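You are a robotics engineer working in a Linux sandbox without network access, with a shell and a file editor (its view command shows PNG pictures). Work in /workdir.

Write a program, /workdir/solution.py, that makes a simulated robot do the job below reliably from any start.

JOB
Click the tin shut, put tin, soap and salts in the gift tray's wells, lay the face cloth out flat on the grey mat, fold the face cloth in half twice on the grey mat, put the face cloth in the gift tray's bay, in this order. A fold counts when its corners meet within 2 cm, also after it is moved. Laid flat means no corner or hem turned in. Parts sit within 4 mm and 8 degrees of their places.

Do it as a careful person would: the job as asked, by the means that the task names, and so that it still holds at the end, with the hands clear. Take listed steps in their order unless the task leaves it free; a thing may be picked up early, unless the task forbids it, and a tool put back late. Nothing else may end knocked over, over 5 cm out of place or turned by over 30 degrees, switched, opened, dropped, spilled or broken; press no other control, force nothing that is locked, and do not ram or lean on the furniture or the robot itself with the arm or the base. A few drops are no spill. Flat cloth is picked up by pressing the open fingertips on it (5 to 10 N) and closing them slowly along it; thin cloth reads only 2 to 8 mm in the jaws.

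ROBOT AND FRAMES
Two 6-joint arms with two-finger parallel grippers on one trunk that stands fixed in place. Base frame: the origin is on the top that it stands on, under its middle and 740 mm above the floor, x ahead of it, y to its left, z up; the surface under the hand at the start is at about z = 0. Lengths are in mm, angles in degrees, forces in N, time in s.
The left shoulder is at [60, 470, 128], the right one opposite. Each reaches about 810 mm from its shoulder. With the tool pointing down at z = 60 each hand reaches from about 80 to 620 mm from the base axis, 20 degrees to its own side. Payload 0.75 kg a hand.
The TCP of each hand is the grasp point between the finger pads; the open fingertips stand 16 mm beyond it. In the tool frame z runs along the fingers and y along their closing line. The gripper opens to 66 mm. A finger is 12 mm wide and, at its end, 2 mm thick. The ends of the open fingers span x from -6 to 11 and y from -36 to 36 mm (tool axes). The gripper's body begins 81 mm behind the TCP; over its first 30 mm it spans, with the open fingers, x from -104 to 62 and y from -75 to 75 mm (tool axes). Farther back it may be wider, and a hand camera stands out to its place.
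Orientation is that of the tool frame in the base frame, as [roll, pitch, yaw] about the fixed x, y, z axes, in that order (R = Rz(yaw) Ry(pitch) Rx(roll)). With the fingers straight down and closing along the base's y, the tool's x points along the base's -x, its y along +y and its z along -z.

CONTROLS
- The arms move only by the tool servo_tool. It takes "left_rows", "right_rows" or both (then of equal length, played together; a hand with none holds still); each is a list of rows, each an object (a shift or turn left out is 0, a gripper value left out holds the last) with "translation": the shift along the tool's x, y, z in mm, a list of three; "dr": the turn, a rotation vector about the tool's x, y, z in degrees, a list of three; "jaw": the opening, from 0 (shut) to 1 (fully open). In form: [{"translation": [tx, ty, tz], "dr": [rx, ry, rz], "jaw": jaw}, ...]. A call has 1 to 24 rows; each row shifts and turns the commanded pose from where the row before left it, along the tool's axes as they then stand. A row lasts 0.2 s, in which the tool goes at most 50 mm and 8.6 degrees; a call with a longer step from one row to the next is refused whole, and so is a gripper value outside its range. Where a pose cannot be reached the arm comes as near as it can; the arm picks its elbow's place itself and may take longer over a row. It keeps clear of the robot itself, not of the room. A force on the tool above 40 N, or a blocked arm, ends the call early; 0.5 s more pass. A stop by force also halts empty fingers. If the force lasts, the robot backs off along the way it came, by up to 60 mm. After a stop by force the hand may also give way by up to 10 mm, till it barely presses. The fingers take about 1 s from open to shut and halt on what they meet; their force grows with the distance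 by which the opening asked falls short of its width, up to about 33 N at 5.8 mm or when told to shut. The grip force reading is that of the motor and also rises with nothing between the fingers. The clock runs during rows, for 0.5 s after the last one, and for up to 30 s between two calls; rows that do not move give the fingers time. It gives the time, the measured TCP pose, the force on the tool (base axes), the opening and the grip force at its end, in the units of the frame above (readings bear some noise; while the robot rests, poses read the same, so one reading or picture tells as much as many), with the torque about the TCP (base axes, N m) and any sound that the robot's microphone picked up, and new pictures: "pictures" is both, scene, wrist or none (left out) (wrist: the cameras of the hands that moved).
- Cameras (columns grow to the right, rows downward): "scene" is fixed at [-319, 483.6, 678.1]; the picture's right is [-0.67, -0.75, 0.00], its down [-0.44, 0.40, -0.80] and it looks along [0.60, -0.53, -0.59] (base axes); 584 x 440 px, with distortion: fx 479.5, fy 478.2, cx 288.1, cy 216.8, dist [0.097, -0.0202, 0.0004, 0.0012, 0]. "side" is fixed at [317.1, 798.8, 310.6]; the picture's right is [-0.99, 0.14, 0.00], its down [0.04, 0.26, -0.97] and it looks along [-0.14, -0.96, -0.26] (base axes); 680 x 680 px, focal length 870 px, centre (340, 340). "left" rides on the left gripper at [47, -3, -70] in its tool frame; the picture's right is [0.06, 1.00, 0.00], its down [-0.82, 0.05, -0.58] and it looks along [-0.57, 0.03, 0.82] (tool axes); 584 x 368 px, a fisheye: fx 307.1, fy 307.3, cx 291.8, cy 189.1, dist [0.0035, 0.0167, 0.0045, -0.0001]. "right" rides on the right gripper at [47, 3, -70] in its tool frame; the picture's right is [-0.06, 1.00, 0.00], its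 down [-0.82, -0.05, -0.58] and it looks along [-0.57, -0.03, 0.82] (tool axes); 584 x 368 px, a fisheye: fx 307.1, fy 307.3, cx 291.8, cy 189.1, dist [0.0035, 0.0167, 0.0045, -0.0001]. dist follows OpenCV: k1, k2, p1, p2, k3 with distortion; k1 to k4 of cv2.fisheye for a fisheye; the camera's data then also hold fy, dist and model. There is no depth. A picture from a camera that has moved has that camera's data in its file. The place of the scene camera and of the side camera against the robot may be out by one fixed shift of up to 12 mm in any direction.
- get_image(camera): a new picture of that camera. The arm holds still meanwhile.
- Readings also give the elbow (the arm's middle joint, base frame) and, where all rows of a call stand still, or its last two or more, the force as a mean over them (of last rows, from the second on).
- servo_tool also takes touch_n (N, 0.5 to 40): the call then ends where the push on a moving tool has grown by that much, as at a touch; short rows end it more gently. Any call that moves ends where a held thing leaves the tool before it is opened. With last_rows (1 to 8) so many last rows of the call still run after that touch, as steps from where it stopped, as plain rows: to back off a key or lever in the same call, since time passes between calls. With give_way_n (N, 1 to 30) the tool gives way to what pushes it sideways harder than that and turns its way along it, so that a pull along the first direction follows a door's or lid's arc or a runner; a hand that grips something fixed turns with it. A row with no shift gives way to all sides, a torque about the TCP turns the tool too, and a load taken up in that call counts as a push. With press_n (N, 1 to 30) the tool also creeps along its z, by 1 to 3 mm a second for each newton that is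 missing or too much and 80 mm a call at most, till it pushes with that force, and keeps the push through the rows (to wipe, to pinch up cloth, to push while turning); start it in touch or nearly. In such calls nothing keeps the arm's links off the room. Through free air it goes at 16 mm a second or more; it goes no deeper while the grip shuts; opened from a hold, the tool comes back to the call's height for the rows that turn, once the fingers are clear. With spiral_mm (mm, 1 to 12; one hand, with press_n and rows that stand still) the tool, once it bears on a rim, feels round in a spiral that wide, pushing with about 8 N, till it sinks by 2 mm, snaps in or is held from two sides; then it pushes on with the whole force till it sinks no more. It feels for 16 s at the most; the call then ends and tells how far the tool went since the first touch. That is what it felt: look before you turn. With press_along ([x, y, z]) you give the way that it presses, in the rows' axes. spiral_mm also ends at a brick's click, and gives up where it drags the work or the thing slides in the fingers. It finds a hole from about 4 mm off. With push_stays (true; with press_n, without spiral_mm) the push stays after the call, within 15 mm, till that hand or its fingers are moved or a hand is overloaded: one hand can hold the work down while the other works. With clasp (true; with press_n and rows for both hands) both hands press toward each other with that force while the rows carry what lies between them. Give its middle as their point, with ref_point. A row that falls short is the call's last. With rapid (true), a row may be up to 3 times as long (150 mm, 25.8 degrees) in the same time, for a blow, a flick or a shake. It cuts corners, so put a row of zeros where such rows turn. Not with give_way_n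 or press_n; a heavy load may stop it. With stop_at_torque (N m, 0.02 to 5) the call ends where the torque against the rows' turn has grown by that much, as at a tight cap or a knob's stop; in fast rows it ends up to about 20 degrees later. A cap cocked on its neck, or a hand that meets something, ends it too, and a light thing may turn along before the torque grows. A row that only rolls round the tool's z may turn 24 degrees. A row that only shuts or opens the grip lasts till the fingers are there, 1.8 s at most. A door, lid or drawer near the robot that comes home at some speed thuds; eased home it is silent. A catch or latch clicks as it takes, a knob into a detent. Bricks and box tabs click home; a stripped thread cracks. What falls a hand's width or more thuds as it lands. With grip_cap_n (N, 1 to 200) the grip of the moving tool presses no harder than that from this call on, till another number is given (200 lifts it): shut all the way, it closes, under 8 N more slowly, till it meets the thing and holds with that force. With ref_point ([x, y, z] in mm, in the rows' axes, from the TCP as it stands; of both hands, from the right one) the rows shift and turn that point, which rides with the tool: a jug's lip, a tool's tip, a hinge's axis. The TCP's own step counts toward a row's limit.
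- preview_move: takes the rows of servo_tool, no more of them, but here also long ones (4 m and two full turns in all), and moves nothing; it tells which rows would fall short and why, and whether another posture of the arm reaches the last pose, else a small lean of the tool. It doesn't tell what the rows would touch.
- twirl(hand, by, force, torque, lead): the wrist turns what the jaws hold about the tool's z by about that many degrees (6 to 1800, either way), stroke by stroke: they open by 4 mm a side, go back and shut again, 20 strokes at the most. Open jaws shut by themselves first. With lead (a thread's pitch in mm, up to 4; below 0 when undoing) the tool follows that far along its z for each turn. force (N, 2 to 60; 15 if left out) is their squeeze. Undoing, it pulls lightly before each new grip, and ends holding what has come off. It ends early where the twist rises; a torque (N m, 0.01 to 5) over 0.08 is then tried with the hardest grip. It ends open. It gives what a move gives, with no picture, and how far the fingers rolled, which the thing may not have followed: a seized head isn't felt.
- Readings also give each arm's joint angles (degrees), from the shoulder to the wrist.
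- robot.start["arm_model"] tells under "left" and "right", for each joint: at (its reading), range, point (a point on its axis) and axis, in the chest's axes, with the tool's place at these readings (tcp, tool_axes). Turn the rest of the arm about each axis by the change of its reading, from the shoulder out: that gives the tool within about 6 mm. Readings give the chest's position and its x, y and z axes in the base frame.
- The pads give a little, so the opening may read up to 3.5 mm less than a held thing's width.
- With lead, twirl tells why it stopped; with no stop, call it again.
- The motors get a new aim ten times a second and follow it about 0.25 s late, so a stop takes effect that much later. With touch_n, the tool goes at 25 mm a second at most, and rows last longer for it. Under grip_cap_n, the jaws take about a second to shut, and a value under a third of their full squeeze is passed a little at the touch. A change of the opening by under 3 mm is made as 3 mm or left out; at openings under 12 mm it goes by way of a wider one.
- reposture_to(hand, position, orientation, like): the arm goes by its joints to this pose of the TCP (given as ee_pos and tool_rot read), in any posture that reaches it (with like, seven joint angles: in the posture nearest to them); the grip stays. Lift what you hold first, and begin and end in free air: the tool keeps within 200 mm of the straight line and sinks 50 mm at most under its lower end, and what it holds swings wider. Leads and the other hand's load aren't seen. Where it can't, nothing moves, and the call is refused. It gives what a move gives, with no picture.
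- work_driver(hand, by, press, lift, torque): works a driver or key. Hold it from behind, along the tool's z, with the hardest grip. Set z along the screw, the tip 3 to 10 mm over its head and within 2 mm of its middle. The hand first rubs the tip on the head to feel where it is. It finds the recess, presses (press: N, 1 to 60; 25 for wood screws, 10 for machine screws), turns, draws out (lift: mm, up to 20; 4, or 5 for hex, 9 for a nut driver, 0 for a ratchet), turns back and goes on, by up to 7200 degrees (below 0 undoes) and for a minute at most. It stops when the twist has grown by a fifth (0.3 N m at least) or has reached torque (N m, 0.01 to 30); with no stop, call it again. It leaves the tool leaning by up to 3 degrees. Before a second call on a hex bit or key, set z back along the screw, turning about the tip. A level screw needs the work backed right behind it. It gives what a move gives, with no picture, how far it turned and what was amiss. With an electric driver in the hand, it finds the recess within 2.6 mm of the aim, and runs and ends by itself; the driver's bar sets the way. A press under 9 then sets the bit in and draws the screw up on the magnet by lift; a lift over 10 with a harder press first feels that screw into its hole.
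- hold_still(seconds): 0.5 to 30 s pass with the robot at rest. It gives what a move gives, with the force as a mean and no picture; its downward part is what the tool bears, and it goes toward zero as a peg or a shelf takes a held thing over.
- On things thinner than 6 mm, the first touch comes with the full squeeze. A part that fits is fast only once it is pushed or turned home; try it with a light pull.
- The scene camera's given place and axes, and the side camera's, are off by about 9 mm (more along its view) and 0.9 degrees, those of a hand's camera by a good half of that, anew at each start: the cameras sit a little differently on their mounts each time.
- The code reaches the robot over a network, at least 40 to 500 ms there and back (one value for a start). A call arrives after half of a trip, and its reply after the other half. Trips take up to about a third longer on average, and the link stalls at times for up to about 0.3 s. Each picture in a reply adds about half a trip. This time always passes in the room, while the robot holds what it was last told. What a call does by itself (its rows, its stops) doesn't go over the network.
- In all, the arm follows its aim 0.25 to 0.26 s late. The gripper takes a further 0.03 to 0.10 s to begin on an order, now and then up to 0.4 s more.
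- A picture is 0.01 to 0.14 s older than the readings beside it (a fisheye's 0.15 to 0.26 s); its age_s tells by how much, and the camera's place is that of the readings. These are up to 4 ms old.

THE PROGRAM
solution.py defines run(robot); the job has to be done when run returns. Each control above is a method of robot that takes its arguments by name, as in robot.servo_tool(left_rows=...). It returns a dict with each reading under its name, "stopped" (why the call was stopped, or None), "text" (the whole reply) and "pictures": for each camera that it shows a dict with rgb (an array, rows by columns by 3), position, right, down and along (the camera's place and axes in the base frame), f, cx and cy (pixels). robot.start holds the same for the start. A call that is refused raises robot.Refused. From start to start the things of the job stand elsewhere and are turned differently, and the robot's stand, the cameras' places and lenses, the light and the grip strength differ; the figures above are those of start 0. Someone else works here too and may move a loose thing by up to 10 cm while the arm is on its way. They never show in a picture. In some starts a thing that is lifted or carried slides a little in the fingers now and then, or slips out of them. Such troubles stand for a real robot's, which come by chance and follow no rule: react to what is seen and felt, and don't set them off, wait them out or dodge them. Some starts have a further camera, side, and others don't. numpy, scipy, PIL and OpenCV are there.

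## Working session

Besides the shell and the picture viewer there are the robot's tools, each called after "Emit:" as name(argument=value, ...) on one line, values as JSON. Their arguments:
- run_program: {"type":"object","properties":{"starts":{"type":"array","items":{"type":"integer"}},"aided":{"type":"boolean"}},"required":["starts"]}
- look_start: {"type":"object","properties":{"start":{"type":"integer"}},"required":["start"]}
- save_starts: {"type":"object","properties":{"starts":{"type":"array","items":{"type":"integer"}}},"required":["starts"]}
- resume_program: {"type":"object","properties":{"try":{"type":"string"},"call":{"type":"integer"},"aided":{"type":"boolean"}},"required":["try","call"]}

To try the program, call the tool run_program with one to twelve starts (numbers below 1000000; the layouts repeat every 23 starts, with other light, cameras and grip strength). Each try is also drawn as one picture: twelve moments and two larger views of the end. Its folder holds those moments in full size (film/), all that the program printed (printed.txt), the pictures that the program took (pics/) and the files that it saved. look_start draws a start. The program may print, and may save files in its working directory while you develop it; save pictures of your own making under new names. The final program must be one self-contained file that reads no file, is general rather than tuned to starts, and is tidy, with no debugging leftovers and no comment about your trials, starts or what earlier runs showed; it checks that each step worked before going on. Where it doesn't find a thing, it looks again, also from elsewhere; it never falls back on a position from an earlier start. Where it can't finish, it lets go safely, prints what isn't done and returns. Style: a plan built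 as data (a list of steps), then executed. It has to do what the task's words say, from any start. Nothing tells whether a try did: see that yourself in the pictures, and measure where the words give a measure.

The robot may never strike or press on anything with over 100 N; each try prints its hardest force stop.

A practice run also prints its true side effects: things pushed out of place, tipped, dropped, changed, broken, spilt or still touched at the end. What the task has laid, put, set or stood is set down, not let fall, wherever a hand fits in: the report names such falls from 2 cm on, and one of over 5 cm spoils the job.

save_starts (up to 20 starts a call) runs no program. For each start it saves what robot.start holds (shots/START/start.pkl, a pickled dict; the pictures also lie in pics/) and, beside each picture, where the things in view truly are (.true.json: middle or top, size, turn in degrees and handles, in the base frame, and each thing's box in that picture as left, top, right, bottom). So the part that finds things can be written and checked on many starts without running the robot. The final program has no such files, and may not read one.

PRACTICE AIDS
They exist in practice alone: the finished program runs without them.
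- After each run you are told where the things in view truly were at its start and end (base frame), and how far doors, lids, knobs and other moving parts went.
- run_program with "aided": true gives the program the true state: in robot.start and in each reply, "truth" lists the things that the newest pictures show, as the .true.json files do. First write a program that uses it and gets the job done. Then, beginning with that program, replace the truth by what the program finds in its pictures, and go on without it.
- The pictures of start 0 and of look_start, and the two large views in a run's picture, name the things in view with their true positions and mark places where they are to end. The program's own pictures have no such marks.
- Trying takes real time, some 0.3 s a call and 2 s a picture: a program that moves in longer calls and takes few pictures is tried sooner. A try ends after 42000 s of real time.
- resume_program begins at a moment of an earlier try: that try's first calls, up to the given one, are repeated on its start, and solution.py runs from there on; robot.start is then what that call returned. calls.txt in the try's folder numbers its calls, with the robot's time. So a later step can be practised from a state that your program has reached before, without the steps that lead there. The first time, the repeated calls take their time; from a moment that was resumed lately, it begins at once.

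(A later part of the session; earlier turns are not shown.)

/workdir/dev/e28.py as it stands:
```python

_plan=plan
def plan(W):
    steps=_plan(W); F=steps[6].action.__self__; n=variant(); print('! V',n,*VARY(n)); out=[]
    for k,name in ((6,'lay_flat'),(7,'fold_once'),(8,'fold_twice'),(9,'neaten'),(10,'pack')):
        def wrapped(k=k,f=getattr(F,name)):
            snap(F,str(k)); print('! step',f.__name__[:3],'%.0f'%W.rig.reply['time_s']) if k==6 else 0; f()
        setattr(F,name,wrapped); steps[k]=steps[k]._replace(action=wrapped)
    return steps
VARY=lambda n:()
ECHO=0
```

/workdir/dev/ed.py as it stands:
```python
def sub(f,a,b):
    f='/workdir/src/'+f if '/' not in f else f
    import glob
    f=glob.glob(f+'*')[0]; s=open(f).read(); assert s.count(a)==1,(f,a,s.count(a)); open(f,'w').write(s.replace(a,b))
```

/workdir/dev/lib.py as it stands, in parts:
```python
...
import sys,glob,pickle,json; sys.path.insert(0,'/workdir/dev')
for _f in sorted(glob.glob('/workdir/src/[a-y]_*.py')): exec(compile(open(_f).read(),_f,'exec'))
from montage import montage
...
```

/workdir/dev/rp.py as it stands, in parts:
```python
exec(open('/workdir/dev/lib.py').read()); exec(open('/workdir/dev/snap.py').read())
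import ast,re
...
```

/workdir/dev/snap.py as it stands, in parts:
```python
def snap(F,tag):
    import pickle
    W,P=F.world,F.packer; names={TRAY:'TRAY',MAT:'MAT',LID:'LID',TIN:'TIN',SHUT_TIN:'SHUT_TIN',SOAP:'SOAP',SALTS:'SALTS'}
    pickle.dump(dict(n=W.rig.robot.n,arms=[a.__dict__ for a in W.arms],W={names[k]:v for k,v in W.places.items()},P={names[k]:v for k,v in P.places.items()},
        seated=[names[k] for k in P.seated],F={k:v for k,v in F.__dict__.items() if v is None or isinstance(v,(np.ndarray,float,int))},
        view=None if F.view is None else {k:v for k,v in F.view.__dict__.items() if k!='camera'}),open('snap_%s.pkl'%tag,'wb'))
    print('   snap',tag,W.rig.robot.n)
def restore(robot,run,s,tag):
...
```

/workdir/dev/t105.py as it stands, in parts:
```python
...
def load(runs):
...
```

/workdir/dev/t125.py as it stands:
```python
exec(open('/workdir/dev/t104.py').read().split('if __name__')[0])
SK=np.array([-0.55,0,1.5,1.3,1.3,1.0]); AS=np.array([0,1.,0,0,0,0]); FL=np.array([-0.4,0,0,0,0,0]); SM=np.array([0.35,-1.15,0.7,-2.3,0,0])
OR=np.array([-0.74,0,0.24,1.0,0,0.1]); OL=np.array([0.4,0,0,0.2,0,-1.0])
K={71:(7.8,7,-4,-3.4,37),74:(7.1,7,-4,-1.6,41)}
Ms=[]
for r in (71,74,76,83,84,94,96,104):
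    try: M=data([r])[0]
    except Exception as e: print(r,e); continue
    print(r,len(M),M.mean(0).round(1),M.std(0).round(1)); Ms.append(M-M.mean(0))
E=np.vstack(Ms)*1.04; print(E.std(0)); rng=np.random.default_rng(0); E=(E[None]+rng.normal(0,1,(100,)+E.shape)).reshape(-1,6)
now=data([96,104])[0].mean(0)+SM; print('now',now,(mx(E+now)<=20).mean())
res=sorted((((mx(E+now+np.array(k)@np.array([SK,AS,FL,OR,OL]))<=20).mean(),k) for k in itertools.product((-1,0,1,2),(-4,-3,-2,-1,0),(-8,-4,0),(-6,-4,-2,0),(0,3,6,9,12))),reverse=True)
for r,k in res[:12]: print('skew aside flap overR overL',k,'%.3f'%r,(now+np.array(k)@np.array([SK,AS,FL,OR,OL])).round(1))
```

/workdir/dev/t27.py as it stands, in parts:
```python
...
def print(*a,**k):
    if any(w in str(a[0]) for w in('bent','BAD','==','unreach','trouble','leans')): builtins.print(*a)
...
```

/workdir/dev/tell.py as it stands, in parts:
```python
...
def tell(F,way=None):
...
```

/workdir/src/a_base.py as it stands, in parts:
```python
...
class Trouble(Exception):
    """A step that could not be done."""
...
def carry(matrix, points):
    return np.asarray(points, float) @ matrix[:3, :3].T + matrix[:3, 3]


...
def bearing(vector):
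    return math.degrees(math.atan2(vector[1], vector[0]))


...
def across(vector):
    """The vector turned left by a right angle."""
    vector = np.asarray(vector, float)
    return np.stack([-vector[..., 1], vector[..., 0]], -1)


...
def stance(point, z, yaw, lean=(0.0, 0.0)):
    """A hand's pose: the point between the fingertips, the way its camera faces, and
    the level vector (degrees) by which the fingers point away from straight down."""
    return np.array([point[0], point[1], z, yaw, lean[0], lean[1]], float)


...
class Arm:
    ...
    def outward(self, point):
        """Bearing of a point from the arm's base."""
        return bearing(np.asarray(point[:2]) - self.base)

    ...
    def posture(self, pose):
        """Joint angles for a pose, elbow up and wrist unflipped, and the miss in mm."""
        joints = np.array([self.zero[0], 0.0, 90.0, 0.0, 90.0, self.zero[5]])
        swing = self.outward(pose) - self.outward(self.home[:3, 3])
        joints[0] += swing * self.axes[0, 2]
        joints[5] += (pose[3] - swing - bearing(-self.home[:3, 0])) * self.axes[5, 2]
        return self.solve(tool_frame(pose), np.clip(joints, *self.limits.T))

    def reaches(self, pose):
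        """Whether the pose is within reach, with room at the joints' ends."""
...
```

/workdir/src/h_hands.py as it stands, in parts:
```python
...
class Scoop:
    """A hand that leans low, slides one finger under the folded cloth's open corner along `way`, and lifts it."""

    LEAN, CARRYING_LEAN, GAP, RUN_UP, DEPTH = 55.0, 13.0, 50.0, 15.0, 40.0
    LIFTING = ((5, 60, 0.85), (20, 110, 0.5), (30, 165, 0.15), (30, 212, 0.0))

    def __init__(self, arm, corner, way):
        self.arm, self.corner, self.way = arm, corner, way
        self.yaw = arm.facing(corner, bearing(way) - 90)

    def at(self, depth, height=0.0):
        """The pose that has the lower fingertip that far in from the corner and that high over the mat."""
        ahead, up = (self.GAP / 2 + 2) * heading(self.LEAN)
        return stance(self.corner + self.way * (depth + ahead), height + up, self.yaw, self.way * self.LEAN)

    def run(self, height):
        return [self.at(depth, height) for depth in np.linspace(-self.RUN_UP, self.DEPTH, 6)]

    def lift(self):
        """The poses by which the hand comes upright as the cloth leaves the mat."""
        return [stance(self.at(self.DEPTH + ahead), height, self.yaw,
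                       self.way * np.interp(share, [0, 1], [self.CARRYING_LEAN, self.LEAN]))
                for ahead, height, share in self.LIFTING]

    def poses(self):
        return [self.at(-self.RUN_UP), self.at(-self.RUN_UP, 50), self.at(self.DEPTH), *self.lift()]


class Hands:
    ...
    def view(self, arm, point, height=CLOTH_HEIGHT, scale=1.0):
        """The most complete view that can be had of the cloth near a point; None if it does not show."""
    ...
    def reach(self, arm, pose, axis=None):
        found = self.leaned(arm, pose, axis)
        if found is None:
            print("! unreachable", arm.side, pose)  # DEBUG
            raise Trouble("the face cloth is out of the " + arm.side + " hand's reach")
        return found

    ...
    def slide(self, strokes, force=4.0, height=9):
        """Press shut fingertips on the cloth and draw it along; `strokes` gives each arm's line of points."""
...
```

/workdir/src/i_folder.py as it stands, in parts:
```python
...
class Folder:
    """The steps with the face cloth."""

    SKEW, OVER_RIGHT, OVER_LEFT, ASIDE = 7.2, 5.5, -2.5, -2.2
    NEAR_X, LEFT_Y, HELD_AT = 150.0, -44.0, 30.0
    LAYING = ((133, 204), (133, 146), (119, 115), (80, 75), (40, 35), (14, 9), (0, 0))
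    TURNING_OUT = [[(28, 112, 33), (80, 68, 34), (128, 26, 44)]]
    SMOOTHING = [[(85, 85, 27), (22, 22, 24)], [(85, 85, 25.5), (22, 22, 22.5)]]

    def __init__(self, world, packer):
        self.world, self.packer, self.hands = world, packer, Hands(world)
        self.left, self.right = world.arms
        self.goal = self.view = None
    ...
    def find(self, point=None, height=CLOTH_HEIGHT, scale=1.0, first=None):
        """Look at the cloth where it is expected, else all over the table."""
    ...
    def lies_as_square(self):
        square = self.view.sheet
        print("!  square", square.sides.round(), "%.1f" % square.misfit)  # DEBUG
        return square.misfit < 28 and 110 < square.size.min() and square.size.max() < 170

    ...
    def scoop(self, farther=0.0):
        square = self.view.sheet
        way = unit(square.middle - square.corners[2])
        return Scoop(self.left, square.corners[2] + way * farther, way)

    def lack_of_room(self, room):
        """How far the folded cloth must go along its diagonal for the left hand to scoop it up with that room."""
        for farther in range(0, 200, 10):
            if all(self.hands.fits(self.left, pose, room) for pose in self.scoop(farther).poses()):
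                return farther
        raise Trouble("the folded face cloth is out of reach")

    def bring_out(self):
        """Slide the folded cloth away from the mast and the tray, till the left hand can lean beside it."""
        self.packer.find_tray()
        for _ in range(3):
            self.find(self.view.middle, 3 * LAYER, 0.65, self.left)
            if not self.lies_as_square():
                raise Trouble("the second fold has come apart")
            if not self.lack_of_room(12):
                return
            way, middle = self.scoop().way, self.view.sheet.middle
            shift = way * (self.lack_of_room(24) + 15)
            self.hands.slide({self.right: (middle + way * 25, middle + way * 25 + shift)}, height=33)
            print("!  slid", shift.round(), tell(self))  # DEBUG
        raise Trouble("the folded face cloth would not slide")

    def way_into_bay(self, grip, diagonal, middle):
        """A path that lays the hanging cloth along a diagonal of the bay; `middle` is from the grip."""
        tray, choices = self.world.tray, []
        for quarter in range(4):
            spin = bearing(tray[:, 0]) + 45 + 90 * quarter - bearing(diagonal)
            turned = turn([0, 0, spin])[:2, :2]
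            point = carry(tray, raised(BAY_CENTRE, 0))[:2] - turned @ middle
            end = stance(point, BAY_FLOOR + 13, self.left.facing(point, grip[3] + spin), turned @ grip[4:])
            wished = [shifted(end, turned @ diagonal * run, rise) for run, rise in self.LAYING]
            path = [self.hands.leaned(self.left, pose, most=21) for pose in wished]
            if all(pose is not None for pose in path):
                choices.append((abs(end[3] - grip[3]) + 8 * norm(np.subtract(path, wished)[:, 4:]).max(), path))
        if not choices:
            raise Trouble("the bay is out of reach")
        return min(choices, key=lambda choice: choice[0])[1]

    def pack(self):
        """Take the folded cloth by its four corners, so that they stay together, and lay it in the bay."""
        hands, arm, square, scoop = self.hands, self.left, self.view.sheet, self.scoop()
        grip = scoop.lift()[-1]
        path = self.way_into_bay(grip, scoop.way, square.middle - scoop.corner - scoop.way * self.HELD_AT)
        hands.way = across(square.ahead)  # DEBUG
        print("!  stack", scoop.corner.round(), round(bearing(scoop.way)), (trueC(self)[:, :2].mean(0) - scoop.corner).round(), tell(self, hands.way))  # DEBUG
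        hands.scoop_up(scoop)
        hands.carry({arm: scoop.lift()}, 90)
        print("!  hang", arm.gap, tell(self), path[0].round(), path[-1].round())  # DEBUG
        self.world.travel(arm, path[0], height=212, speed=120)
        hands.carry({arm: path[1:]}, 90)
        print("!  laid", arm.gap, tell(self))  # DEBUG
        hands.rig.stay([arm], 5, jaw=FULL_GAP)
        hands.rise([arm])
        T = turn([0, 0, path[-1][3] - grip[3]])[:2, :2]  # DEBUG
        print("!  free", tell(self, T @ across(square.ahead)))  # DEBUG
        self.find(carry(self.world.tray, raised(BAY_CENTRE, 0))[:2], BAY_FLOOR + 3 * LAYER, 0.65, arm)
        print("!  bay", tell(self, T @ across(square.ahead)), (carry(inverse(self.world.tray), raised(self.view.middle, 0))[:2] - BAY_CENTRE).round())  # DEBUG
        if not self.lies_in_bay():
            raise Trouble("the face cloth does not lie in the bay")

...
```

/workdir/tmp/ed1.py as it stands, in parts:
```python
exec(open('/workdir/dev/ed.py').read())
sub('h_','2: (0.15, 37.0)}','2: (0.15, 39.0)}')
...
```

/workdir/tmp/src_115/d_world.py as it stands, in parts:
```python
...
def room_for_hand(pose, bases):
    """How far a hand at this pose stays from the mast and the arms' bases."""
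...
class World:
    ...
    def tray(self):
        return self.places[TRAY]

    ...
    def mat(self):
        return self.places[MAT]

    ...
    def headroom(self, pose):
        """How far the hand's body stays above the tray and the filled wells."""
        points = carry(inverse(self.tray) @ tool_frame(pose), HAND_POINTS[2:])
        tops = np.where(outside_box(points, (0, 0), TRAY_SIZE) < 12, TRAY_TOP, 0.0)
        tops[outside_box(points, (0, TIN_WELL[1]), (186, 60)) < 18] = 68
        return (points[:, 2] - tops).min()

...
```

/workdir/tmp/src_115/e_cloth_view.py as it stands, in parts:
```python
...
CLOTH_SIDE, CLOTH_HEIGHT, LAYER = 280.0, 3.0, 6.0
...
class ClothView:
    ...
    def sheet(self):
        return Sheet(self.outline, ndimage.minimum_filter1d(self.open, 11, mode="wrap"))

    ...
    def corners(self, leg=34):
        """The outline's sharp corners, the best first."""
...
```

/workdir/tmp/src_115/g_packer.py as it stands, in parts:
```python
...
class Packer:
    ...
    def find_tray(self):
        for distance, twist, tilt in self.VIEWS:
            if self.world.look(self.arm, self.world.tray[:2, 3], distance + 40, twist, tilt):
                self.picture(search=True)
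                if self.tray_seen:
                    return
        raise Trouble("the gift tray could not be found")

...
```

```bash
cd /workdir; cat > tmp/edit.py <<'EOF'
exec(open('/workdir/dev/ed.py').read())
s=open('/workdir/src/i_folder.py').read()
a=s.index('    def bring_out'); b=s.index('    def way_into_bay')
s=s[:a]+'''    def bring_out(self):
        """Slide the folded cloth away from the mast and the tray, till the left hand can lean beside it."""
        for _ in range(3):
            way, middle, lack = self.scoop().way, self.view.sheet.middle, self.lack_of_room(24)
            if lack:
                start, middle = middle + way * 25, middle + way * lack
                self.hands.slide({self.right: (start, start + way * (lack + 15))}, height=33)
                print("!  slid", lack, tell(self, across(self.view.sheet.ahead)))  # DEBUG
            self.packer.find_tray()
            self.find(middle, 3 * LAYER, 0.65, self.left)
            if not self.lies_as_square():
                raise Trouble("the second fold has come apart")
            if not self.lack_of_room(12):
                return
        raise Trouble("the folded face cloth would not slide")

'''+s[b:]
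open('/workdir/src/i_folder.py','w').write(s)
sub('i_', "150.0, -44.0, 30.0", "150.0, -44.0, 48.0")
EOF
python3 tmp/edit.py; sed -i "s/(10,'pack'))/(10,'bring_out'),(11,'pack'))/" dev/e28.py
cat > dev/t126.py <<'EOF'
import glob,pickle,sys,re
src=''.join(open(f).read() for f in sorted(glob.glob('/workdir/src/[a-y]_*.py')))
exec('\n'.join(l for l in src.split('\n') if not l.endswith('# DEBUG'))); exec(open('/workdir/dev/snap.py').read())
np.set_printoptions(suppress=True,linewidth=200,precision=0)
class R: pass
seen=set()
for f in sorted(glob.glob('/workdir/runs/*/snap_10.pkl'))[::-1]:
    run,s=map(int,re.findall(r'(\d+)_start(\d+)',f)[0])
    if run<94 or run==96 or s%23 in seen: continue
    seen.add(s%23); r=R(); r.start=pickle.load(open(f.replace('snap_10','log'),'rb'))['out']
    F=restore(r,run,s,'10'); sc=F.scoop()
    try:
        lack=F.lack_of_room(24); sc=F.scoop(lack); sq=F.view.sheet
        path=F.way_into_bay(sc.lift()[-1],sc.way,sq.middle-sq.corners[2]-sc.way*48)
        F.hands.reach(F.right,stance(sq.middle+sc.way*(40+lack),0,F.right.outward(sq.middle)))
        print(s%23,s,sq.corners[2],round(bearing(sc.way)),'lack',lack,F.lack_of_room(12),'J',F.left.posture(sc.at(0))[0],'tray',F.world.tray[:2,3],round(bearing(F.world.tray[:,0])),'grip',round(sc.yaw),'end',path[-1],'mat',F.world.mat[:2,3])
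    except Trouble as e: print(s%23,s,e)
EOF
python3 dev/t126.py | sort -n
```

```text
3 601 the folded face cloth is out of reach
4 602 the folded face cloth is out of reach
5 603 the folded face cloth is out of reach
6 604 the folded face cloth is out of reach
7 605 the folded face cloth is out of reach
8 606 the folded face cloth is out of reach
9 607 the folded face cloth is out of reach
10 608 the folded face cloth is out of reach
11 724 the folded face cloth is out of reach
12 725 the folded face cloth is out of reach
13 726 the folded face cloth is out of reach
14 727 the folded face cloth is out of reach
15 728 the folded face cloth is out of reach
16 729 the folded face cloth is out of reach
17 730 the folded face cloth is out of reach
18 731 the folded face cloth is out of reach
19 732 the folded face cloth is out of reach
20 733 the folded face cloth is out of reach
21 734 the folded face cloth is out of reach
22 735 the folded face cloth is out of reach
```

```bash
cd /workdir; cat > tmp/t.py <<'EOF'
exec(open('/workdir/dev/t126.py').read().split('seen=set()')[0])
r=R(); r.start=pickle.load(open('/workdir/runs/094_start604/log.pkl','rb'))['out']; F=restore(r,94,604,'10'); W=F.world
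for far in (0,40,80,120,160):
    for p in F.scoop(far).poses(): print(far,p,round(W.headroom(p)),round(room_for_hand(p,[a.base for a in W.arms])),F.left.reaches(p),F.left.posture(p)[0])
print(F.left.limits.T)
EOF
python3 tmp/t.py
```

```text
0 [ 151.  -77.   22. -140.   35.  -42.] 12 -1 True [ 93.  30. 105. -91.  34.  30.]
0 [ 151.  -77.   72. -140.   35.  -42.] 62 7 True [ 93.  24. 103. -81.  35.  17.]
0 [ 186. -119.   22. -140.   35.  -42.] 16 43 True [ 89.  36.  93. -86.  31.  20.]
0 [ 189. -123.   60. -140.   31.  -37.] 62 58 True [ 87.  32.  87. -58.  32. -10.]
0 [ 199. -135.  110. -140.   22.  -26.] 132 113 True [ 83.  35.  64. -23.  53. -47.]
0 [ 205. -142.  165. -140.   12.  -15.] 206 158 False [ 80.  57.  17. -10. 101. -63.]
0 [ 205. -142.  212. -140.    8.  -10.] 260 181 False [ 78.  70.  17.  -9. 126. -74.]
40 [ 176. -108.   22. -140.   35.  -42.] 16 30 True [ 90.  34.  97. -88.  32.  23.]
40 [ 176. -108.   72. -140.   35.  -42.] 66 38 True [ 90.  29.  95. -77.  33.  10.]
40 [ 212. -150.   22. -140.   35.  -42.] 16 81 True [ 86.  41.  84. -79.  29.  10.]
40 [ 215. -154.   60. -140.   31.  -37.] 62 96 True [ 84.  38.  77. -51.  33. -20.]
40 [ 224. -165.  110. -140.   22.  -26.] 132 151 True [ 81.  44.  48. -20.  59. -53.]
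40 [ 231. -173.  165. -140.   12.  -15.] 206 173 False [ 77.  70.  17. -15. 126. -89.]
40 [ 231. -173.  212. -140.    8.  -10.] 260 167 False [  75.   70.   17.  -24.  126. -111.]
80 [ 202. -139.   22. -140.   35.  -42.] 16 67 True [ 87.  39.  87. -82.  30.  14.]
80 [ 202. -139.   72. -140.   35.  -42.] 66 75 True [ 87.  34.  86. -71.  31.   1.]
80 [ 237. -181.   22. -140.   35.  -42.] 16 120 True [ 83.  47.  72. -69.  29.  -3.]
80 [ 240. -185.   60. -140.   31.  -37.] 62 135 True [ 82.  45.  64. -43.  35. -30.]
80 [ 250. -196.  110. -140.   22.  -26.] 132 172 False [ 79.  63.  17. -16.  76. -61.]
80 [ 256. -204.  165. -140.   12.  -15.] 206 154 False [  74.   70.   17.  -54.  126. -165.]
80 [ 256. -204.  212. -140.    8.  -10.] 260 150 False [  74.   70.   17.  -50.  126. -159.]
120 [ 228. -169.   22. -140.   35.  -42.] 16 105 True [ 84.  44.  77. -73.  29.   2.]
120 [ 228. -169.   72. -140.   35.  -42.] 66 114 True [ 84.  39.  75. -63.  31. -10.]
120 [ 263. -212.   22. -140.   35.  -42.] 16 159 True [ 81.  54.  58. -57.  30. -18.]
120 [ 266. -215.   60. -140.   31.  -37.] 62 172 True [ 80.  54.  47. -35.  40. -41.]
120 [ 276. -227.  110. -140.   22.  -26.] 132 154 False [  75.   70.   17.  -52.  126. -157.]
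120 [ 282. -235.  165. -140.   12.  -15.] 206 142 False [  74.   70.   17.  -80.  126. -175.]
120 [ 282. -235.  212. -140.    8.  -10.] 260 139 False [  73.   70.   17.  -64.  126. -175.]
160 [ 253. -200.   22. -140.   35.  -42.] 16 144 True [ 82.  51.  64. -62.  29. -12.]
160 [ 253. -200.   72. -140.   35.  -42.] 66 153 True [ 82.  46.  62. -53.  32. -22.]
160 [ 289. -242.   22. -140.   35.  -42.] 16 160 False [ 79.  64.  37. -43.  35. -35.]
160 [ 292. -246.   60. -140.   31.  -37.] 62 154 False [ 78.  70.  17. -24.  59. -58.]
160 [ 301. -258.  110. -140.   22.  -26.] 132 141 False [  75.   70.   17.  -99.  126. -175.]
160 [ 308. -265.  165. -140.   12.  -15.] 206 136 False [  73.   70.   17.  -89.  126. -175.]
160 [ 308. -265.  212. -140.    8.  -10.] 260 136 False [  72.   70.   17.  -70.  126. -175.]
[[-175. -104.   17. -175. -105. -175.]
 [ 175.   70.  178.  175.  126.  175.]]
```

```bash
cd /workdir; cat > tmp/edit.py <<'EOF'
exec(open('/workdir/dev/ed.py').read())
sub('h_', "LIFTING = ((5, 60, 0.85), (20, 110, 0.5), (30, 165, 0.15), (30, 212, 0.0))", "LIFTING = ((3, 60, 0.85), (0, 110, 0.55), (-20, 165, 0.25), (-60, 212, 0.0))")
sub('h_', "self.at(self.DEPTH), *self.lift()]", "self.at(self.DEPTH)]")
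sub('i_', "hands.carry({arm: scoop.lift()}, 90)", "hands.carry({arm: [hands.reach(arm, pose) for pose in scoop.lift()]}, 90)")
EOF
python3 tmp/edit.py; sed -i "s/'end',path\[-1\],/'end',path[-1],'lean',[round(norm(F.hands.reach(F.left,p)[4:])) for p in sc.lift()],/" dev/t126.py; python3 dev/t126.py | sort -n
```

```text
3 601 [139. -63.] -44 lack 60 40 J [ 89.  37.  91. -81.  36.  18.] tray [260. 194.] -96 grip -134 end [ 186.  240.   19. -141.    8.  -10.] lean [49, 36, 26, 21] mat [ 194. -210.]
4 602 [153. -71.] -51 lack 40 20 J [ 88.  35.  95. -88.  30.  21.] tray [195. 213.] -86 grip -141 end [ 114.  246.   19. -131.   10.   -9.] lean [49, 36, 23, 19] mat [ 182. -212.]
5 603 [142. -73.] -45 lack 50 40 J [ 90.  37.  90. -81.  36.  18.] tray [285. 222.] 104 grip -135 end [ 282.  258.   19. -121.   11.   -7.] lean [49, 36, 26, 21] mat [183. -60.]
6 604 [150. -77.] -50 lack 40 20 J [ 89.  36.  93. -86.  31.  20.] tray [230. 187.] -172 grip -140 end [ 182.  260.   19. -127.   10.   -8.] lean [49, 36, 26, 21] mat [ 181. -113.]
7 605 [146. -81.] -47 lack 40 30 J [ 90.  37.  91. -82.  34.  18.] tray [252. 187.] -176 grip -137 end [ 210.  262.   19. -131.   10.   -9.] lean [49, 36, 26, 21] mat [ 182. -208.]
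8 606 [150. -72.] -49 lack 40 30 J [ 89.  35.  94. -86.  32.  21.] tray [259. 222.] 41 grip -139 end [232. 195.  19. -94.  13.  -1.] lean [49, 36, 23, 18] mat [ 189. -160.]
9 607 [137. -75.] -44 lack 50 40 J [ 91.  38.  89. -79.  37.  17.] tray [254. 221.] -136 grip -134 end [174. 251.  19. -91.  13.  -0.] lean [49, 36, 26, 21] mat [ 186. -208.]
10 608 [128. -52.] -48 lack 70 60 J [ 89.  36.  93. -84.  33.  20.] tray [264. 206.] -8 grip -138 end [ 225.  210.   19. -143.    8.  -10.] lean [49, 36, 23, 21] mat [ 182. -110.]
11 724 [148. -85.] -47 lack 40 20 J [ 90.  38.  90. -81.  34.  17.] tray [266. 171.] -38 grip -137 end [ 235.  188.   19. -173.    1.  -13.] lean [49, 36, 26, 24] mat [ 189. -212.]
12 725 [114. -90.] -34 lack 70 60 J [ 93.  45.  75. -68.  49.  12.] tray [228. 210.] -76 grip -124 end [ 143.  226.   19. -121.   11.   -7.] lean [49, 36, 31, 26] mat [ 189. -212.]
13 726 [142. -75.] -49 lack 50 30 J [ 89.  37.  91. -83.  32.  18.] tray [248. 201.] 39 grip -139 end [220. 175.  19. -96.  13.  -1.] lean [49, 36, 26, 21] mat [ 187. -211.]
14 727 [ 65. -91.] -15 lack 100 80 J [ 96.  53.  60. -60.  69.  14.] tray [315. 239.] 147 grip -105 end [282. 261.  19. -78.  13.   3.] lean [49, 36, 29, 26] mat [ 182. -110.]
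15 728 [152. -77.] -47 lack 40 20 J [ 89.  37.  92. -83.  34.  19.] tray [270. 232.] 45 grip -137 end [ 299.  255.   19. -180.   -0.  -13.] lean [49, 36, 26, 21] mat [ 188. -112.]
16 729 [145. -76.] -49 lack 40 30 J [ 90.  36.  93. -84.  33.  20.] tray [263. 221.] -102 grip -139 end [ 193.  274.   19. -147.    7.  -11.] lean [49, 36, 23, 21] mat [ 190. -110.]
17 730 [138. -85.] -46 lack 50 30 J [ 90.  39.  87. -79.  35.  15.] tray [284. 179.] 138 grip -136 end [ 309.  261.   19. -177.    1.  -13.] lean [49, 36, 29, 24] mat [ 187. -211.]
18 731 [146. -80.] -47 lack 40 30 J [ 90.  37.  91. -82.  34.  18.] tray [312. 190.] 91 grip -137 end [ 316.  227.   19. -134.    9.   -9.] lean [49, 36, 26, 21] mat [ 189. -161.]
19 732 [120. -81.] -39 lack 60 50 J [ 92.  41.  83. -73.  43.  15.] tray [139. 230.] 112 grip -129 end [ 129.  266.   19. -113.   12.   -5.] lean [49, 36, 28, 23] mat [ 138. -160.]
20 733 [146. -64.] -49 lack 50 30 J [ 89.  35.  94. -86.  31.  21.] tray [247. 210.] 93 grip -139 end [ 248.  249.   19. -132.   10.   -9.] lean [49, 36, 23, 18] mat [190. -64.]
21 734 [ 99. -89.] -30 lack 80 60 J [ 94.  47.  72. -66.  54.  12.] tray [231. 210.] -172 grip -120 end [ 182.  283.   19. -127.   10.   -8.] lean [49, 36, 30, 28] mat [ 135. -160.]
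22 735 [132. -79.] -46 lack 50 40 J [ 91.  38.  89. -79.  37.  17.] tray [251. 164.] -145 grip -136 end [ 176.  206.   19. -100.   13.   -2.] lean [49, 36, 26, 24] mat [ 177. -211.]
```

```bash
cd /workdir; python3 dev/t125.py | tail -14; sed -i 's/SKEW, OVER_RIGHT, OVER_LEFT, ASIDE = 7.2, 5.5, -2.5, -2.2/SKEW, OVER_RIGHT, OVER_LEFT, ASIDE = 8.5, 4.0, 2.0, -4.5/' src/i_folder.py; grep -n "SKEW, " src/i_folder.py; dev/pbuild.sh
```

```text
[4.  3.9 4.1 4.5 2.3 3.2]
now [ -1.9   2.9 -11.5   1.9   5.2   7.6] 0.9077173913043478
skew aside flap overR overL (2, -4, 0, -2, 6) 0.945 [ 0.9 -1.2 -9.   3.7  7.8  3.4]
skew aside flap overR overL (2, -3, 0, -2, 6) 0.944 [ 0.9 -0.1 -9.   3.7  7.8  3.4]
skew aside flap overR overL (2, -4, 0, -2, 9) 0.944 [ 2.1 -1.2 -9.   4.3  7.8  0.4]
skew aside flap overR overL (2, -4, -4, 0, 9) 0.944 [ 2.2 -1.2 -8.5  6.3  7.8  0.6]
skew aside flap overR overL (2, -4, -4, -2, 6) 0.943 [ 2.5 -1.2 -9.   3.7  7.8  3.4]
skew aside flap overR overL (2, -4, -8, 0, 6) 0.943 [ 2.6 -1.2 -8.5  5.7  7.8  3.6]
skew aside flap overR overL (2, -4, -4, 0, 6) 0.942 [ 1.  -1.2 -8.5  5.7  7.8  3.6]
skew aside flap overR overL (2, -3, -4, 0, 6) 0.942 [ 1.  -0.1 -8.5  5.7  7.8  3.6]
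skew aside flap overR overL (2, -3, 0, -2, 9) 0.942 [ 2.1 -0.1 -9.   4.3  7.8  0.4]
skew aside flap overR overL (2, -2, 0, -2, 6) 0.941 [ 0.9  0.8 -9.   3.7  7.8  3.4]
skew aside flap overR overL (2, -3, -4, 0, 9) 0.941 [ 2.2 -0.1 -8.5  6.3  7.8  0.6]
skew aside flap overR overL (2, -3, 0, 0, 9) 0.940 [ 0.6 -0.1 -8.5  6.3  7.8  0.6]
8:    SKEW, OVER_RIGHT, OVER_LEFT, ASIDE = 8.5, 4.0, 2.0, -4.5
```

Emit:
run_program(starts=[748,749,750,751,752,753,754,755,756,757,758,759], aided=true)

```text
start 748: the program ran to its end; ended at 466 s after 187 calls; force stops 0; side effects: none; picture: runs/116_start748/film.png
truly, at the start (base frame, mm): scrub tin middle [222.0, 262.0, 23.0], turned -75.0 degrees; soap bar middle [156.0, 144.0, 20.0], turned -83.0 degrees; bath salt tube middle [249.0, 166.0, 37.0], turned -75.0 degrees; tin lid middle [129.0, 236.0, 12.0], turned -75.0 degrees; face cloth middle [309.0, -542.0, 23.0], its own corners [[299.0, -616.0, 5.0], [359.0, -537.0, 3.0], [291.0, -402.0, 3.0], [231.0, -619.0, 4.0]], 32% lying open; grey mat top [185.0, -210.0, 0.0], turned 90.0 degrees; gift tray's bay top [183.0, 201.0, 6.0], turned -75.0 degrees; gift tray middle [223.0, 211.0, 12.0], turned -75.0 degrees; cotton bud pot middle [675.0, -480.0, 48.0], turned -75.0 degrees; jar candle middle [665.0, -600.0, 45.0], turned -100.0 degrees
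truly, at the end (base frame, mm): scrub tin middle [309.0, 302.0, 29.0], turned -76.0 degrees; soap bar middle [328.0, 232.0, 28.0], turned -75.0 degrees; bath salt tube middle [345.0, 164.0, 37.0], turned -75.0 degrees; tin lid middle [309.0, 302.0, 44.0], turned -77.0 degrees; face cloth middle [178.0, 196.0, 18.0], its own corners [[97.0, 231.0, 27.0], [93.0, 237.0, 17.0], [105.0, 254.0, 16.0], [96.0, 245.0, 11.0]], 27% lying open; grey mat top [185.0, -210.0, 0.0], turned 90.0 degrees; gift tray's bay top [183.0, 201.0, 6.0], turned -75.0 degrees; gift tray middle [223.0, 211.0, 12.0], turned -75.0 degrees; cotton bud pot middle [675.0, -480.0, 48.0], turned -75.0 degrees
wall 1058 s |

start 749: the program ran to its end; ended at 458 s after 180 calls; force stops 1, the hardest at 40 N; side effects: none; picture: runs/116_start749/film.png
truly, at the start (base frame, mm): scrub tin middle [195.0, 180.0, 23.0], turned 39.0 degrees; soap bar middle [330.0, 170.0, 20.0], turned 31.0 degrees; bath salt tube middle [271.0, 246.0, 37.0], turned 39.0 degrees; tin lid middle [258.0, 107.0, 12.0], turned 39.0 degrees; face cloth middle [306.0, -483.0, 23.0], its own corners [[293.0, -555.0, 7.0], [358.0, -481.0, 3.0], [296.0, -343.0, 3.0], [228.0, -554.0, 4.0]], 32% lying open; grey mat top [185.0, -210.0, 0.0], turned 90.0 degrees; gift tray's bay top [267.0, 171.0, 6.0], turned 39.0 degrees; gift tray middle [241.0, 203.0, 12.0], turned 39.0 degrees; cotton bud pot middle [675.0, -480.0, 48.0], turned -75.0 degrees
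truly, at the end (base frame, mm): scrub tin middle [122.0, 243.0, 29.0], turned 35.0 degrees; soap bar middle [180.0, 289.0, 28.0], turned 40.0 degrees; bath salt tube middle [232.0, 334.0, 37.0], turned 39.0 degrees; tin lid middle [122.0, 243.0, 44.0], turned 39.0 degrees; face cloth middle [266.0, 155.0, 19.0], its own corners [[280.0, 241.0, 28.0], [286.0, 249.0, 20.0], [288.0, 249.0, 14.0], [275.0, 231.0, 9.0]], 26% lying open; grey mat top [185.0, -210.0, 0.0], turned 90.0 degrees; gift tray's bay top [267.0, 171.0, 6.0], turned 39.0 degrees; gift tray middle [241.0, 203.0, 12.0], turned 39.0 degrees; cotton bud pot middle [675.0, -480.0, 48.0], turned -75.0 degrees
wall 1093 s |

start 750: the program ran to its end; ended at 718 s after 247 calls; force stops 1, the hardest at 40 N; side effects: none; picture: runs/116_start750/film.png
truly, at the start (base frame, mm): scrub tin middle [348.0, 163.0, 23.0], turned 146.0 degrees; soap bar middle [318.0, 296.0, 20.0], turned 138.0 degrees; bath salt tube middle [264.0, 217.0, 37.0], turned 146.0 degrees; tin lid middle [400.0, 245.0, 12.0], turned 146.0 degrees; face cloth middle [316.0, -392.0, 22.0], its own corners [[303.0, -464.0, 8.0], [368.0, -389.0, 3.0], [295.0, -251.0, 3.0], [242.0, -471.0, 4.0]], 33% lying open; grey mat top [185.0, -110.0, 0.0], turned 90.0 degrees; gift tray's bay top [336.0, 235.0, 6.0], turned 146.0 degrees; gift tray middle [313.0, 201.0, 12.0], turned 146.0 degrees
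truly, at the end (base frame, mm): scrub tin middle [310.0, 78.0, 29.0], turned 144.0 degrees; soap bar middle [248.0, 121.0, 28.0], turned 146.0 degrees; bath salt tube middle [192.0, 158.0, 37.0], turned 148.0 degrees; tin lid middle [310.0, 78.0, 44.0], turned 145.0 degrees; face cloth middle [335.0, 237.0, 21.0], its own corners [[323.0, 308.0, 37.0], [318.0, 323.0, 28.0], [338.0, 326.0, 34.0], [328.0, 327.0, 23.0]], 26% lying open; grey mat top [185.0, -110.0, 0.0], turned 90.0 degrees; gift tray's bay top [337.0, 237.0, 6.0], turned 146.0 degrees; gift tray middle [314.0, 203.0, 12.0], turned 146.0 degrees; cotton bud pot middle [675.0, -380.0, 48.0], turned -75.0 degrees; jar candle middle [665.0, -500.0, 45.0], turned -100.0 degrees
wall 1329 s |

start 751: the program ran to its end; ended at 521 s after 211 calls; force stops 0; side effects: none; picture: runs/116_start751/film.png
truly, at the start (base frame, mm): scrub tin middle [225.0, 52.0, 23.0], turned 45.0 degrees; soap bar middle [361.0, 55.0, 20.0], turned 37.0 degrees; bath salt tube middle [295.0, 124.0, 37.0], turned 45.0 degrees; tin lid middle [295.0, -15.0, 12.0], turned 45.0 degrees; face cloth middle [323.0, -411.0, 21.0], its own corners [[309.0, -487.0, 7.0], [379.0, -418.0, 3.0], [335.0, -269.0, 3.0], [246.0, -479.0, 4.0]], 34% lying open; grey mat top [185.0, -110.0, 0.0], turned 90.0 degrees; gift tray's bay top [298.0, 50.0, 6.0], turned 45.0 degrees; gift tray middle [269.0, 79.0, 12.0], turned 45.0 degrees; cotton bud pot middle [675.0, -380.0, 48.0], turned -75.0 degrees; jar candle middle [665.0, -500.0, 45.0], turned -100.0 degrees
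truly, at the end (base frame, mm): scrub tin middle [149.0, 118.0, 29.0], turned 36.0 degrees; soap bar middle [205.0, 169.0, 28.0], turned 43.0 degrees; bath salt tube middle [254.0, 216.0, 37.0], turned 32.0 degrees; tin lid middle [149.0, 118.0, 44.0], turned 39.0 degrees; face cloth middle [297.0, 52.0, 20.0], its own corners [[305.0, 124.0, 41.0], [303.0, 141.0, 33.0], [325.0, 137.0, 39.0], [309.0, 142.0, 28.0]], 26% lying open; grey mat top [185.0, -110.0, 0.0], turned 90.0 degrees; gift tray's bay top [299.0, 57.0, 6.0], turned 43.0 degrees; gift tray middle [271.0, 86.0, 12.0], turned 43.0 degrees; cotton bud pot middle [675.0, -380.0, 48.0], turned -75.0 degrees; jar candle middle [665.0, -500.0, 45.0], turned -100.0 degrees
wall 1129 s |

start 752: the program ran to its end; ended at 474 s after 191 calls; force stops 0; side effects: none; picture: runs/116_start752/film.png
truly, at the start (base frame, mm): scrub tin middle [281.0, 268.0, 23.0], turned -102.0 degrees; soap bar middle [169.0, 191.0, 20.0], turned -110.0 degrees; bath salt tube middle [263.0, 169.0, 37.0], turned -102.0 degrees; tin lid middle [185.0, 285.0, 12.0], turned -102.0 degrees; face cloth middle [328.0, -442.0, 23.0], its own corners [[316.0, -513.0, 3.0], [380.0, -440.0, 3.0], [316.0, -302.0, 3.0], [244.0, -512.0, 4.0]], 32% lying open; grey mat top [185.0, -110.0, 0.0], turned 90.0 degrees; gift tray's bay top [219.0, 229.0, 6.0], turned -102.0 degrees; gift tray middle [259.0, 221.0, 12.0], turned -102.0 degrees
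truly, at the end (base frame, mm): scrub tin middle [376.0, 265.0, 29.0], turned -101.0 degrees; soap bar middle [360.0, 194.0, 28.0], turned -102.0 degrees; bath salt tube middle [348.0, 125.0, 37.0], turned -101.0 degrees; tin lid middle [376.0, 265.0, 44.0], turned -100.0 degrees; face cloth middle [218.0, 225.0, 18.0], its own corners [[163.0, 295.0, 32.0], [165.0, 306.0, 20.0], [177.0, 312.0, 15.0], [170.0, 298.0, 10.0]], 27% lying open; grey mat top [185.0, -110.0, 0.0], turned 90.0 degrees; gift tray's bay top [219.0, 229.0, 6.0], turned -102.0 degrees; gift tray middle [259.0, 221.0, 12.0], turned -102.0 degrees; cotton bud pot middle [675.0, -380.0, 48.0], turned -75.0 degrees; jar candle middle [665.0, -500.0, 45.0], turned -100.0 degrees
wall 1090 s |

start 753: the program ran to its end; ended at 578 s after 220 calls; force stops 0; side effects: none; picture: runs/116_start753/film.png
truly, at the start (base frame, mm): scrub tin middle [308.0, 34.0, 23.0], turned 135.0 degrees; soap bar middle [305.0, 170.0, 20.0], turned 127.0 degrees; bath salt tube middle [236.0, 104.0, 37.0], turned 135.0 degrees; tin lid middle [375.0, 104.0, 12.0], turned 135.0 degrees; face cloth middle [287.0, -554.0, 23.0], its own corners [[284.0, -629.0, 5.0], [332.0, -543.0, 3.0], [251.0, -418.0, 3.0], [219.0, -635.0, 4.0]], 31% lying open; grey mat top [185.0, -210.0, 0.0], turned 90.0 degrees; gift tray's bay top [310.0, 107.0, 6.0], turned 135.0 degrees
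truly, at the end (base frame, mm): scrub tin middle [258.0, 59.0, 29.0], turned 138.0 degrees; soap bar middle [203.0, 109.0, 28.0], turned 137.0 degrees; bath salt tube middle [153.0, 158.0, 37.0], turned 145.0 degrees; tin lid middle [258.0, 59.0, 44.0], turned 140.0 degrees; face cloth middle [212.0, -182.0, 7.0], its own corners [[145.0, -324.0, 3.0], [131.0, -306.0, 12.0], [162.0, -35.0, 12.0], [148.0, -46.0, 5.0]], 52% lying open; grey mat top [185.0, -210.0, 0.0], turned 90.0 degrees; gift tray's bay top [309.0, 213.0, 6.0], turned 137.0 degrees; gift tray middle [281.0, 184.0, 12.0], turned 137.0 degrees
wall 900 s |

start 754: the program ran to its end; ended at 472 s after 187 calls; force stops 0; side effects: none; picture: runs/116_start754/film.png
truly, at the start (base frame, mm): scrub tin middle [299.0, 141.0, 23.0], turned 91.0 degrees; soap bar middle [391.0, 241.0, 20.0], turned 83.0 degrees; bath salt tube middle [295.0, 241.0, 37.0], turned 91.0 degrees; tin lid middle [396.0, 145.0, 12.0], turned 91.0 degrees; face cloth middle [273.0, -495.0, 21.0], its own corners [[248.0, -567.0, 7.0], [328.0, -507.0, 3.0], [301.0, -355.0, 3.0], [182.0, -551.0, 6.0]], 34% lying open; grey mat top [185.0, -160.0, 0.0], turned 90.0 degrees; gift tray's bay top [351.0, 192.0, 6.0], turned 91.0 degrees; gift tray middle [310.0, 191.0, 12.0], turned 91.0 degrees
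truly, at the end (base frame, mm): scrub tin middle [207.0, 121.0, 29.0], turned 91.0 degrees; soap bar middle [202.0, 194.0, 28.0], turned 92.0 degrees; bath salt tube middle [201.0, 265.0, 37.0], turned 94.0 degrees; tin lid middle [207.0, 121.0, 44.0], turned 91.0 degrees; face cloth middle [349.0, 191.0, 18.0], its own corners [[285.0, 248.0, 31.0], [280.0, 257.0, 23.0], [287.0, 266.0, 18.0], [285.0, 257.0, 11.0]], 26% lying open; grey mat top [185.0, -160.0, 0.0], turned 90.0 degrees; gift tray's bay top [351.0, 192.0, 6.0], turned 91.0 degrees; gift tray middle [310.0, 191.0, 12.0], turned 91.0 degrees; cotton bud pot middle [675.0, -430.0, 48.0], turned -75.0 degrees
wall 1105 s |

start 755: the program ran to its end; ended at 529 s after 199 calls; force stops 0; side effects: none; picture: runs/116_start755/film.png
truly, at the start (base frame, mm): scrub tin middle [145.0, 180.0, 23.0], turned 111.0 degrees; soap bar middle [197.0, 306.0, 20.0], turned 103.0 degrees; bath salt tube middle [107.0, 272.0, 37.0], turned 111.0 degrees; tin lid middle [235.0, 217.0, 12.0], turned 111.0 degrees; face cloth middle [306.0, -510.0, 22.0], its own corners [[281.0, -579.0, 7.0], [360.0, -519.0, 3.0], [319.0, -368.0, 3.0], [214.0, -569.0, 4.0]], 33% lying open; grey mat top [135.0, -160.0, 0.0], turned 90.0 degrees; gift tray's bay top [176.0, 246.0, 6.0], turned 111.0 degrees; gift tray middle [138.0, 231.0, 12.0], turned 111.0 degrees; cotton bud pot middle [625.0, -430.0, 48.0], turned -75.0 degrees
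truly, at the end (base frame, mm): scrub tin middle [65.0, 129.0, 29.0], turned 107.0 degrees; soap bar middle [37.0, 198.0, 28.0], turned 112.0 degrees; bath salt tube middle [11.0, 262.0, 37.0], turned 111.0 degrees; tin lid middle [65.0, 129.0, 44.0], turned 112.0 degrees; face cloth middle [177.0, 241.0, 19.0], its own corners [[105.0, 273.0, 30.0], [89.0, 277.0, 22.0], [93.0, 295.0, 18.0], [91.0, 280.0, 11.0]], 27% lying open; grey mat top [135.0, -160.0, 0.0], turned 90.0 degrees; gift tray's bay top [176.0, 246.0, 6.0], turned 112.0 degrees; gift tray middle [138.0, 231.0, 12.0], turned 112.0 degrees; cotton bud pot middle [625.0, -430.0, 48.0], turned -75.0 degrees
wall 1078 s |

start 756: the program ran to its end; ended at 733 s after 279 calls; force stops 0; side effects: none; picture: runs/116_start756/film.png
truly, at the start (base frame, mm): scrub tin middle [237.0, 86.0, 23.0], turned 91.0 degrees; soap bar middle [329.0, 185.0, 20.0], turned 83.0 degrees; bath salt tube middle [233.0, 186.0, 37.0], turned 91.0 degrees; tin lid middle [334.0, 89.0, 12.0], turned 91.0 degrees; face cloth middle [276.0, -354.0, 21.0], its own corners [[263.0, -429.0, 5.0], [332.0, -355.0, 3.0], [277.0, -213.0, 3.0], [189.0, -424.0, 4.0]], 34% lying open; grey mat top [185.0, -60.0, 0.0], turned 90.0 degrees; gift tray's bay top [289.0, 137.0, 6.0], turned 91.0 degrees; gift tray middle [248.0, 136.0, 12.0], turned 91.0 degrees; cotton bud pot middle [675.0, -330.0, 48.0], turned -75.0 degrees; jar candle middle [665.0, -450.0, 45.0], turned -100.0 degrees
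truly, at the end (base frame, mm): scrub tin middle [141.0, 63.0, 29.0], turned 90.0 degrees; soap bar middle [141.0, 138.0, 28.0], turned 91.0 degrees; bath salt tube middle [139.0, 206.0, 37.0], turned 78.0 degrees; tin lid middle [141.0, 63.0, 44.0], turned 94.0 degrees; face cloth middle [285.0, 133.0, 18.0], its own corners [[222.0, 196.0, 23.0], [216.0, 205.0, 15.0], [218.0, 204.0, 9.0], [214.0, 179.0, 9.0]], 27% lying open; grey mat top [185.0, -60.0, 0.0], turned 90.0 degrees; gift tray's bay top [287.0, 132.0, 6.0], turned 91.0 degrees; gift tray middle [246.0, 132.0, 12.0], turned 91.0 degrees; jar candle middle [665.0, -450.0, 45.0], turned -100.0 degrees
wall 1428 s |

start 757: the program ran to its end; ended at 606 s after 205 calls; force stops 0; side effects: none; picture: runs/116_start757/film.png
truly, at the start (base frame, mm): scrub tin middle [278.0, 207.0, 23.0], turned -171.0 degrees; soap bar middle [167.0, 285.0, 20.0], turned -179.0 degrees; bath salt tube middle [180.0, 190.0, 37.0], turned -171.0 degrees; tin lid middle [261.0, 302.0, 12.0], turned -171.0 degrees; face cloth middle [271.0, -425.0, 22.0], its own corners [[253.0, -497.0, 7.0], [325.0, -427.0, 3.0], [278.0, -285.0, 3.0], [186.0, -492.0, 5.0]], 33% lying open; grey mat top [135.0, -160.0, 0.0], turned 90.0 degrees; gift tray's bay top [221.0, 252.0, 6.0], turned -171.0 degrees; gift tray middle [227.0, 211.0, 12.0], turned -171.0 degrees
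truly, at the end (base frame, mm): scrub tin middle [310.0, 116.0, 29.0], turned -177.0 degrees; soap bar middle [236.0, 105.0, 28.0], turned -171.0 degrees; bath salt tube middle [168.0, 94.0, 37.0], turned -173.0 degrees; tin lid middle [310.0, 116.0, 44.0], turned -172.0 degrees; face cloth middle [224.0, 249.0, 19.0], its own corners [[160.0, 306.0, 27.0], [153.0, 311.0, 20.0], [159.0, 322.0, 15.0], [160.0, 303.0, 9.0]], 26% lying open; grey mat top [135.0, -160.0, 0.0], turned 90.0 degrees; gift tray's bay top [221.0, 251.0, 6.0], turned -171.0 degrees; gift tray middle [227.0, 211.0, 12.0], turned -171.0 degrees; cotton bud pot middle [625.0, -430.0, 48.0], turned -75.0 degrees; jar candle middle [615.0, -550.0, 45.0], turned -100.0 degrees
wall 1244 s |

start 758: the program ran to its end; ended at 735 s after 247 calls; force stops 0; side effects: none; picture: runs/116_start758/film.png
truly, at the start (base frame, mm): scrub tin middle [305.0, 185.0, 23.0], turned -144.0 degrees; soap bar middle [170.0, 205.0, 20.0], turned -152.0 degrees; bath salt tube middle [225.0, 125.0, 37.0], turned -144.0 degrees; tin lid middle [246.0, 263.0, 12.0], turned -144.0 degrees; face cloth middle [366.0, -539.0, 22.0], its own corners [[317.0, -595.0, 5.0], [410.0, -564.0, 3.0], [430.0, -412.0, 3.0], [266.0, -567.0, 4.0]], 32% lying open; grey mat top [185.0, -210.0, 0.0], turned 90.0 degrees; gift tray's bay top [233.0, 199.0, 6.0], turned -144.0 degrees; gift tray middle [257.0, 166.0, 12.0], turned -144.0 degrees; cotton bud pot middle [675.0, -480.0, 48.0], turned -75.0 degrees
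truly, at the end (base frame, mm): scrub tin middle [373.0, 120.0, 29.0], turned -147.0 degrees; soap bar middle [313.0, 76.0, 28.0], turned -144.0 degrees; bath salt tube middle [257.0, 35.0, 37.0], turned -144.0 degrees; tin lid middle [373.0, 120.0, 44.0], turned -145.0 degrees; face cloth middle [238.0, 197.0, 18.0], its own corners [[155.0, 213.0, 31.0], [141.0, 219.0, 18.0], [141.0, 224.0, 12.0], [158.0, 208.0, 9.0]], 28% lying open; grey mat top [185.0, -210.0, 0.0], turned 90.0 degrees; gift tray's bay top [233.0, 199.0, 6.0], turned -144.0 degrees; gift tray middle [257.0, 166.0, 12.0], turned -144.0 degrees; cotton bud pot middle [675.0, -480.0, 48.0], turned -75.0 degrees
wall 1362 s |

start 759: the program ran to its end; ended at 514 s after 194 calls; force stops 0; side effects: none; picture: runs/116_start759/film.png
truly, at the start (base frame, mm): scrub tin middle [314.0, 137.0, 23.0], turned 147.0 degrees; soap bar middle [282.0, 269.0, 20.0], turned 139.0 degrees; bath salt tube middle [228.0, 189.0, 37.0], turned 147.0 degrees; tin lid middle [364.0, 220.0, 12.0], turned 147.0 degrees; face cloth middle [283.0, -546.0, 22.0], its own corners [[252.0, -615.0, 6.0], [335.0, -558.0, 3.0], [316.0, -410.0, 3.0], [188.0, -594.0, 5.0]], 33% lying open; grey mat top [185.0, -160.0, 0.0], turned 90.0 degrees; gift tray's bay top [300.0, 209.0, 6.0], turned 147.0 degrees; gift tray middle [278.0, 174.0, 12.0], turned 147.0 degrees; cotton bud pot middle [675.0, -430.0, 48.0], turned -75.0 degrees
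truly, at the end (base frame, mm): scrub tin middle [278.0, 49.0, 29.0], turned 145.0 degrees; soap bar middle [215.0, 89.0, 28.0], turned 148.0 degrees; bath salt tube middle [157.0, 126.0, 37.0], turned 147.0 degrees; tin lid middle [278.0, 49.0, 44.0], turned 147.0 degrees; face cloth middle [304.0, 208.0, 18.0], its own corners [[283.0, 292.0, 27.0], [289.0, 304.0, 23.0], [287.0, 304.0, 16.0], [278.0, 293.0, 10.0]], 27% lying open; grey mat top [185.0, -160.0, 0.0], turned 90.0 degrees; gift tray's bay top [300.0, 209.0, 6.0], turned 147.0 degrees; gift tray middle [278.0, 174.0, 12.0], turned 147.0 degrees; cotton bud pot middle [675.0, -430.0, 48.0], turned -75.0 degrees
wall 1110 s |
```

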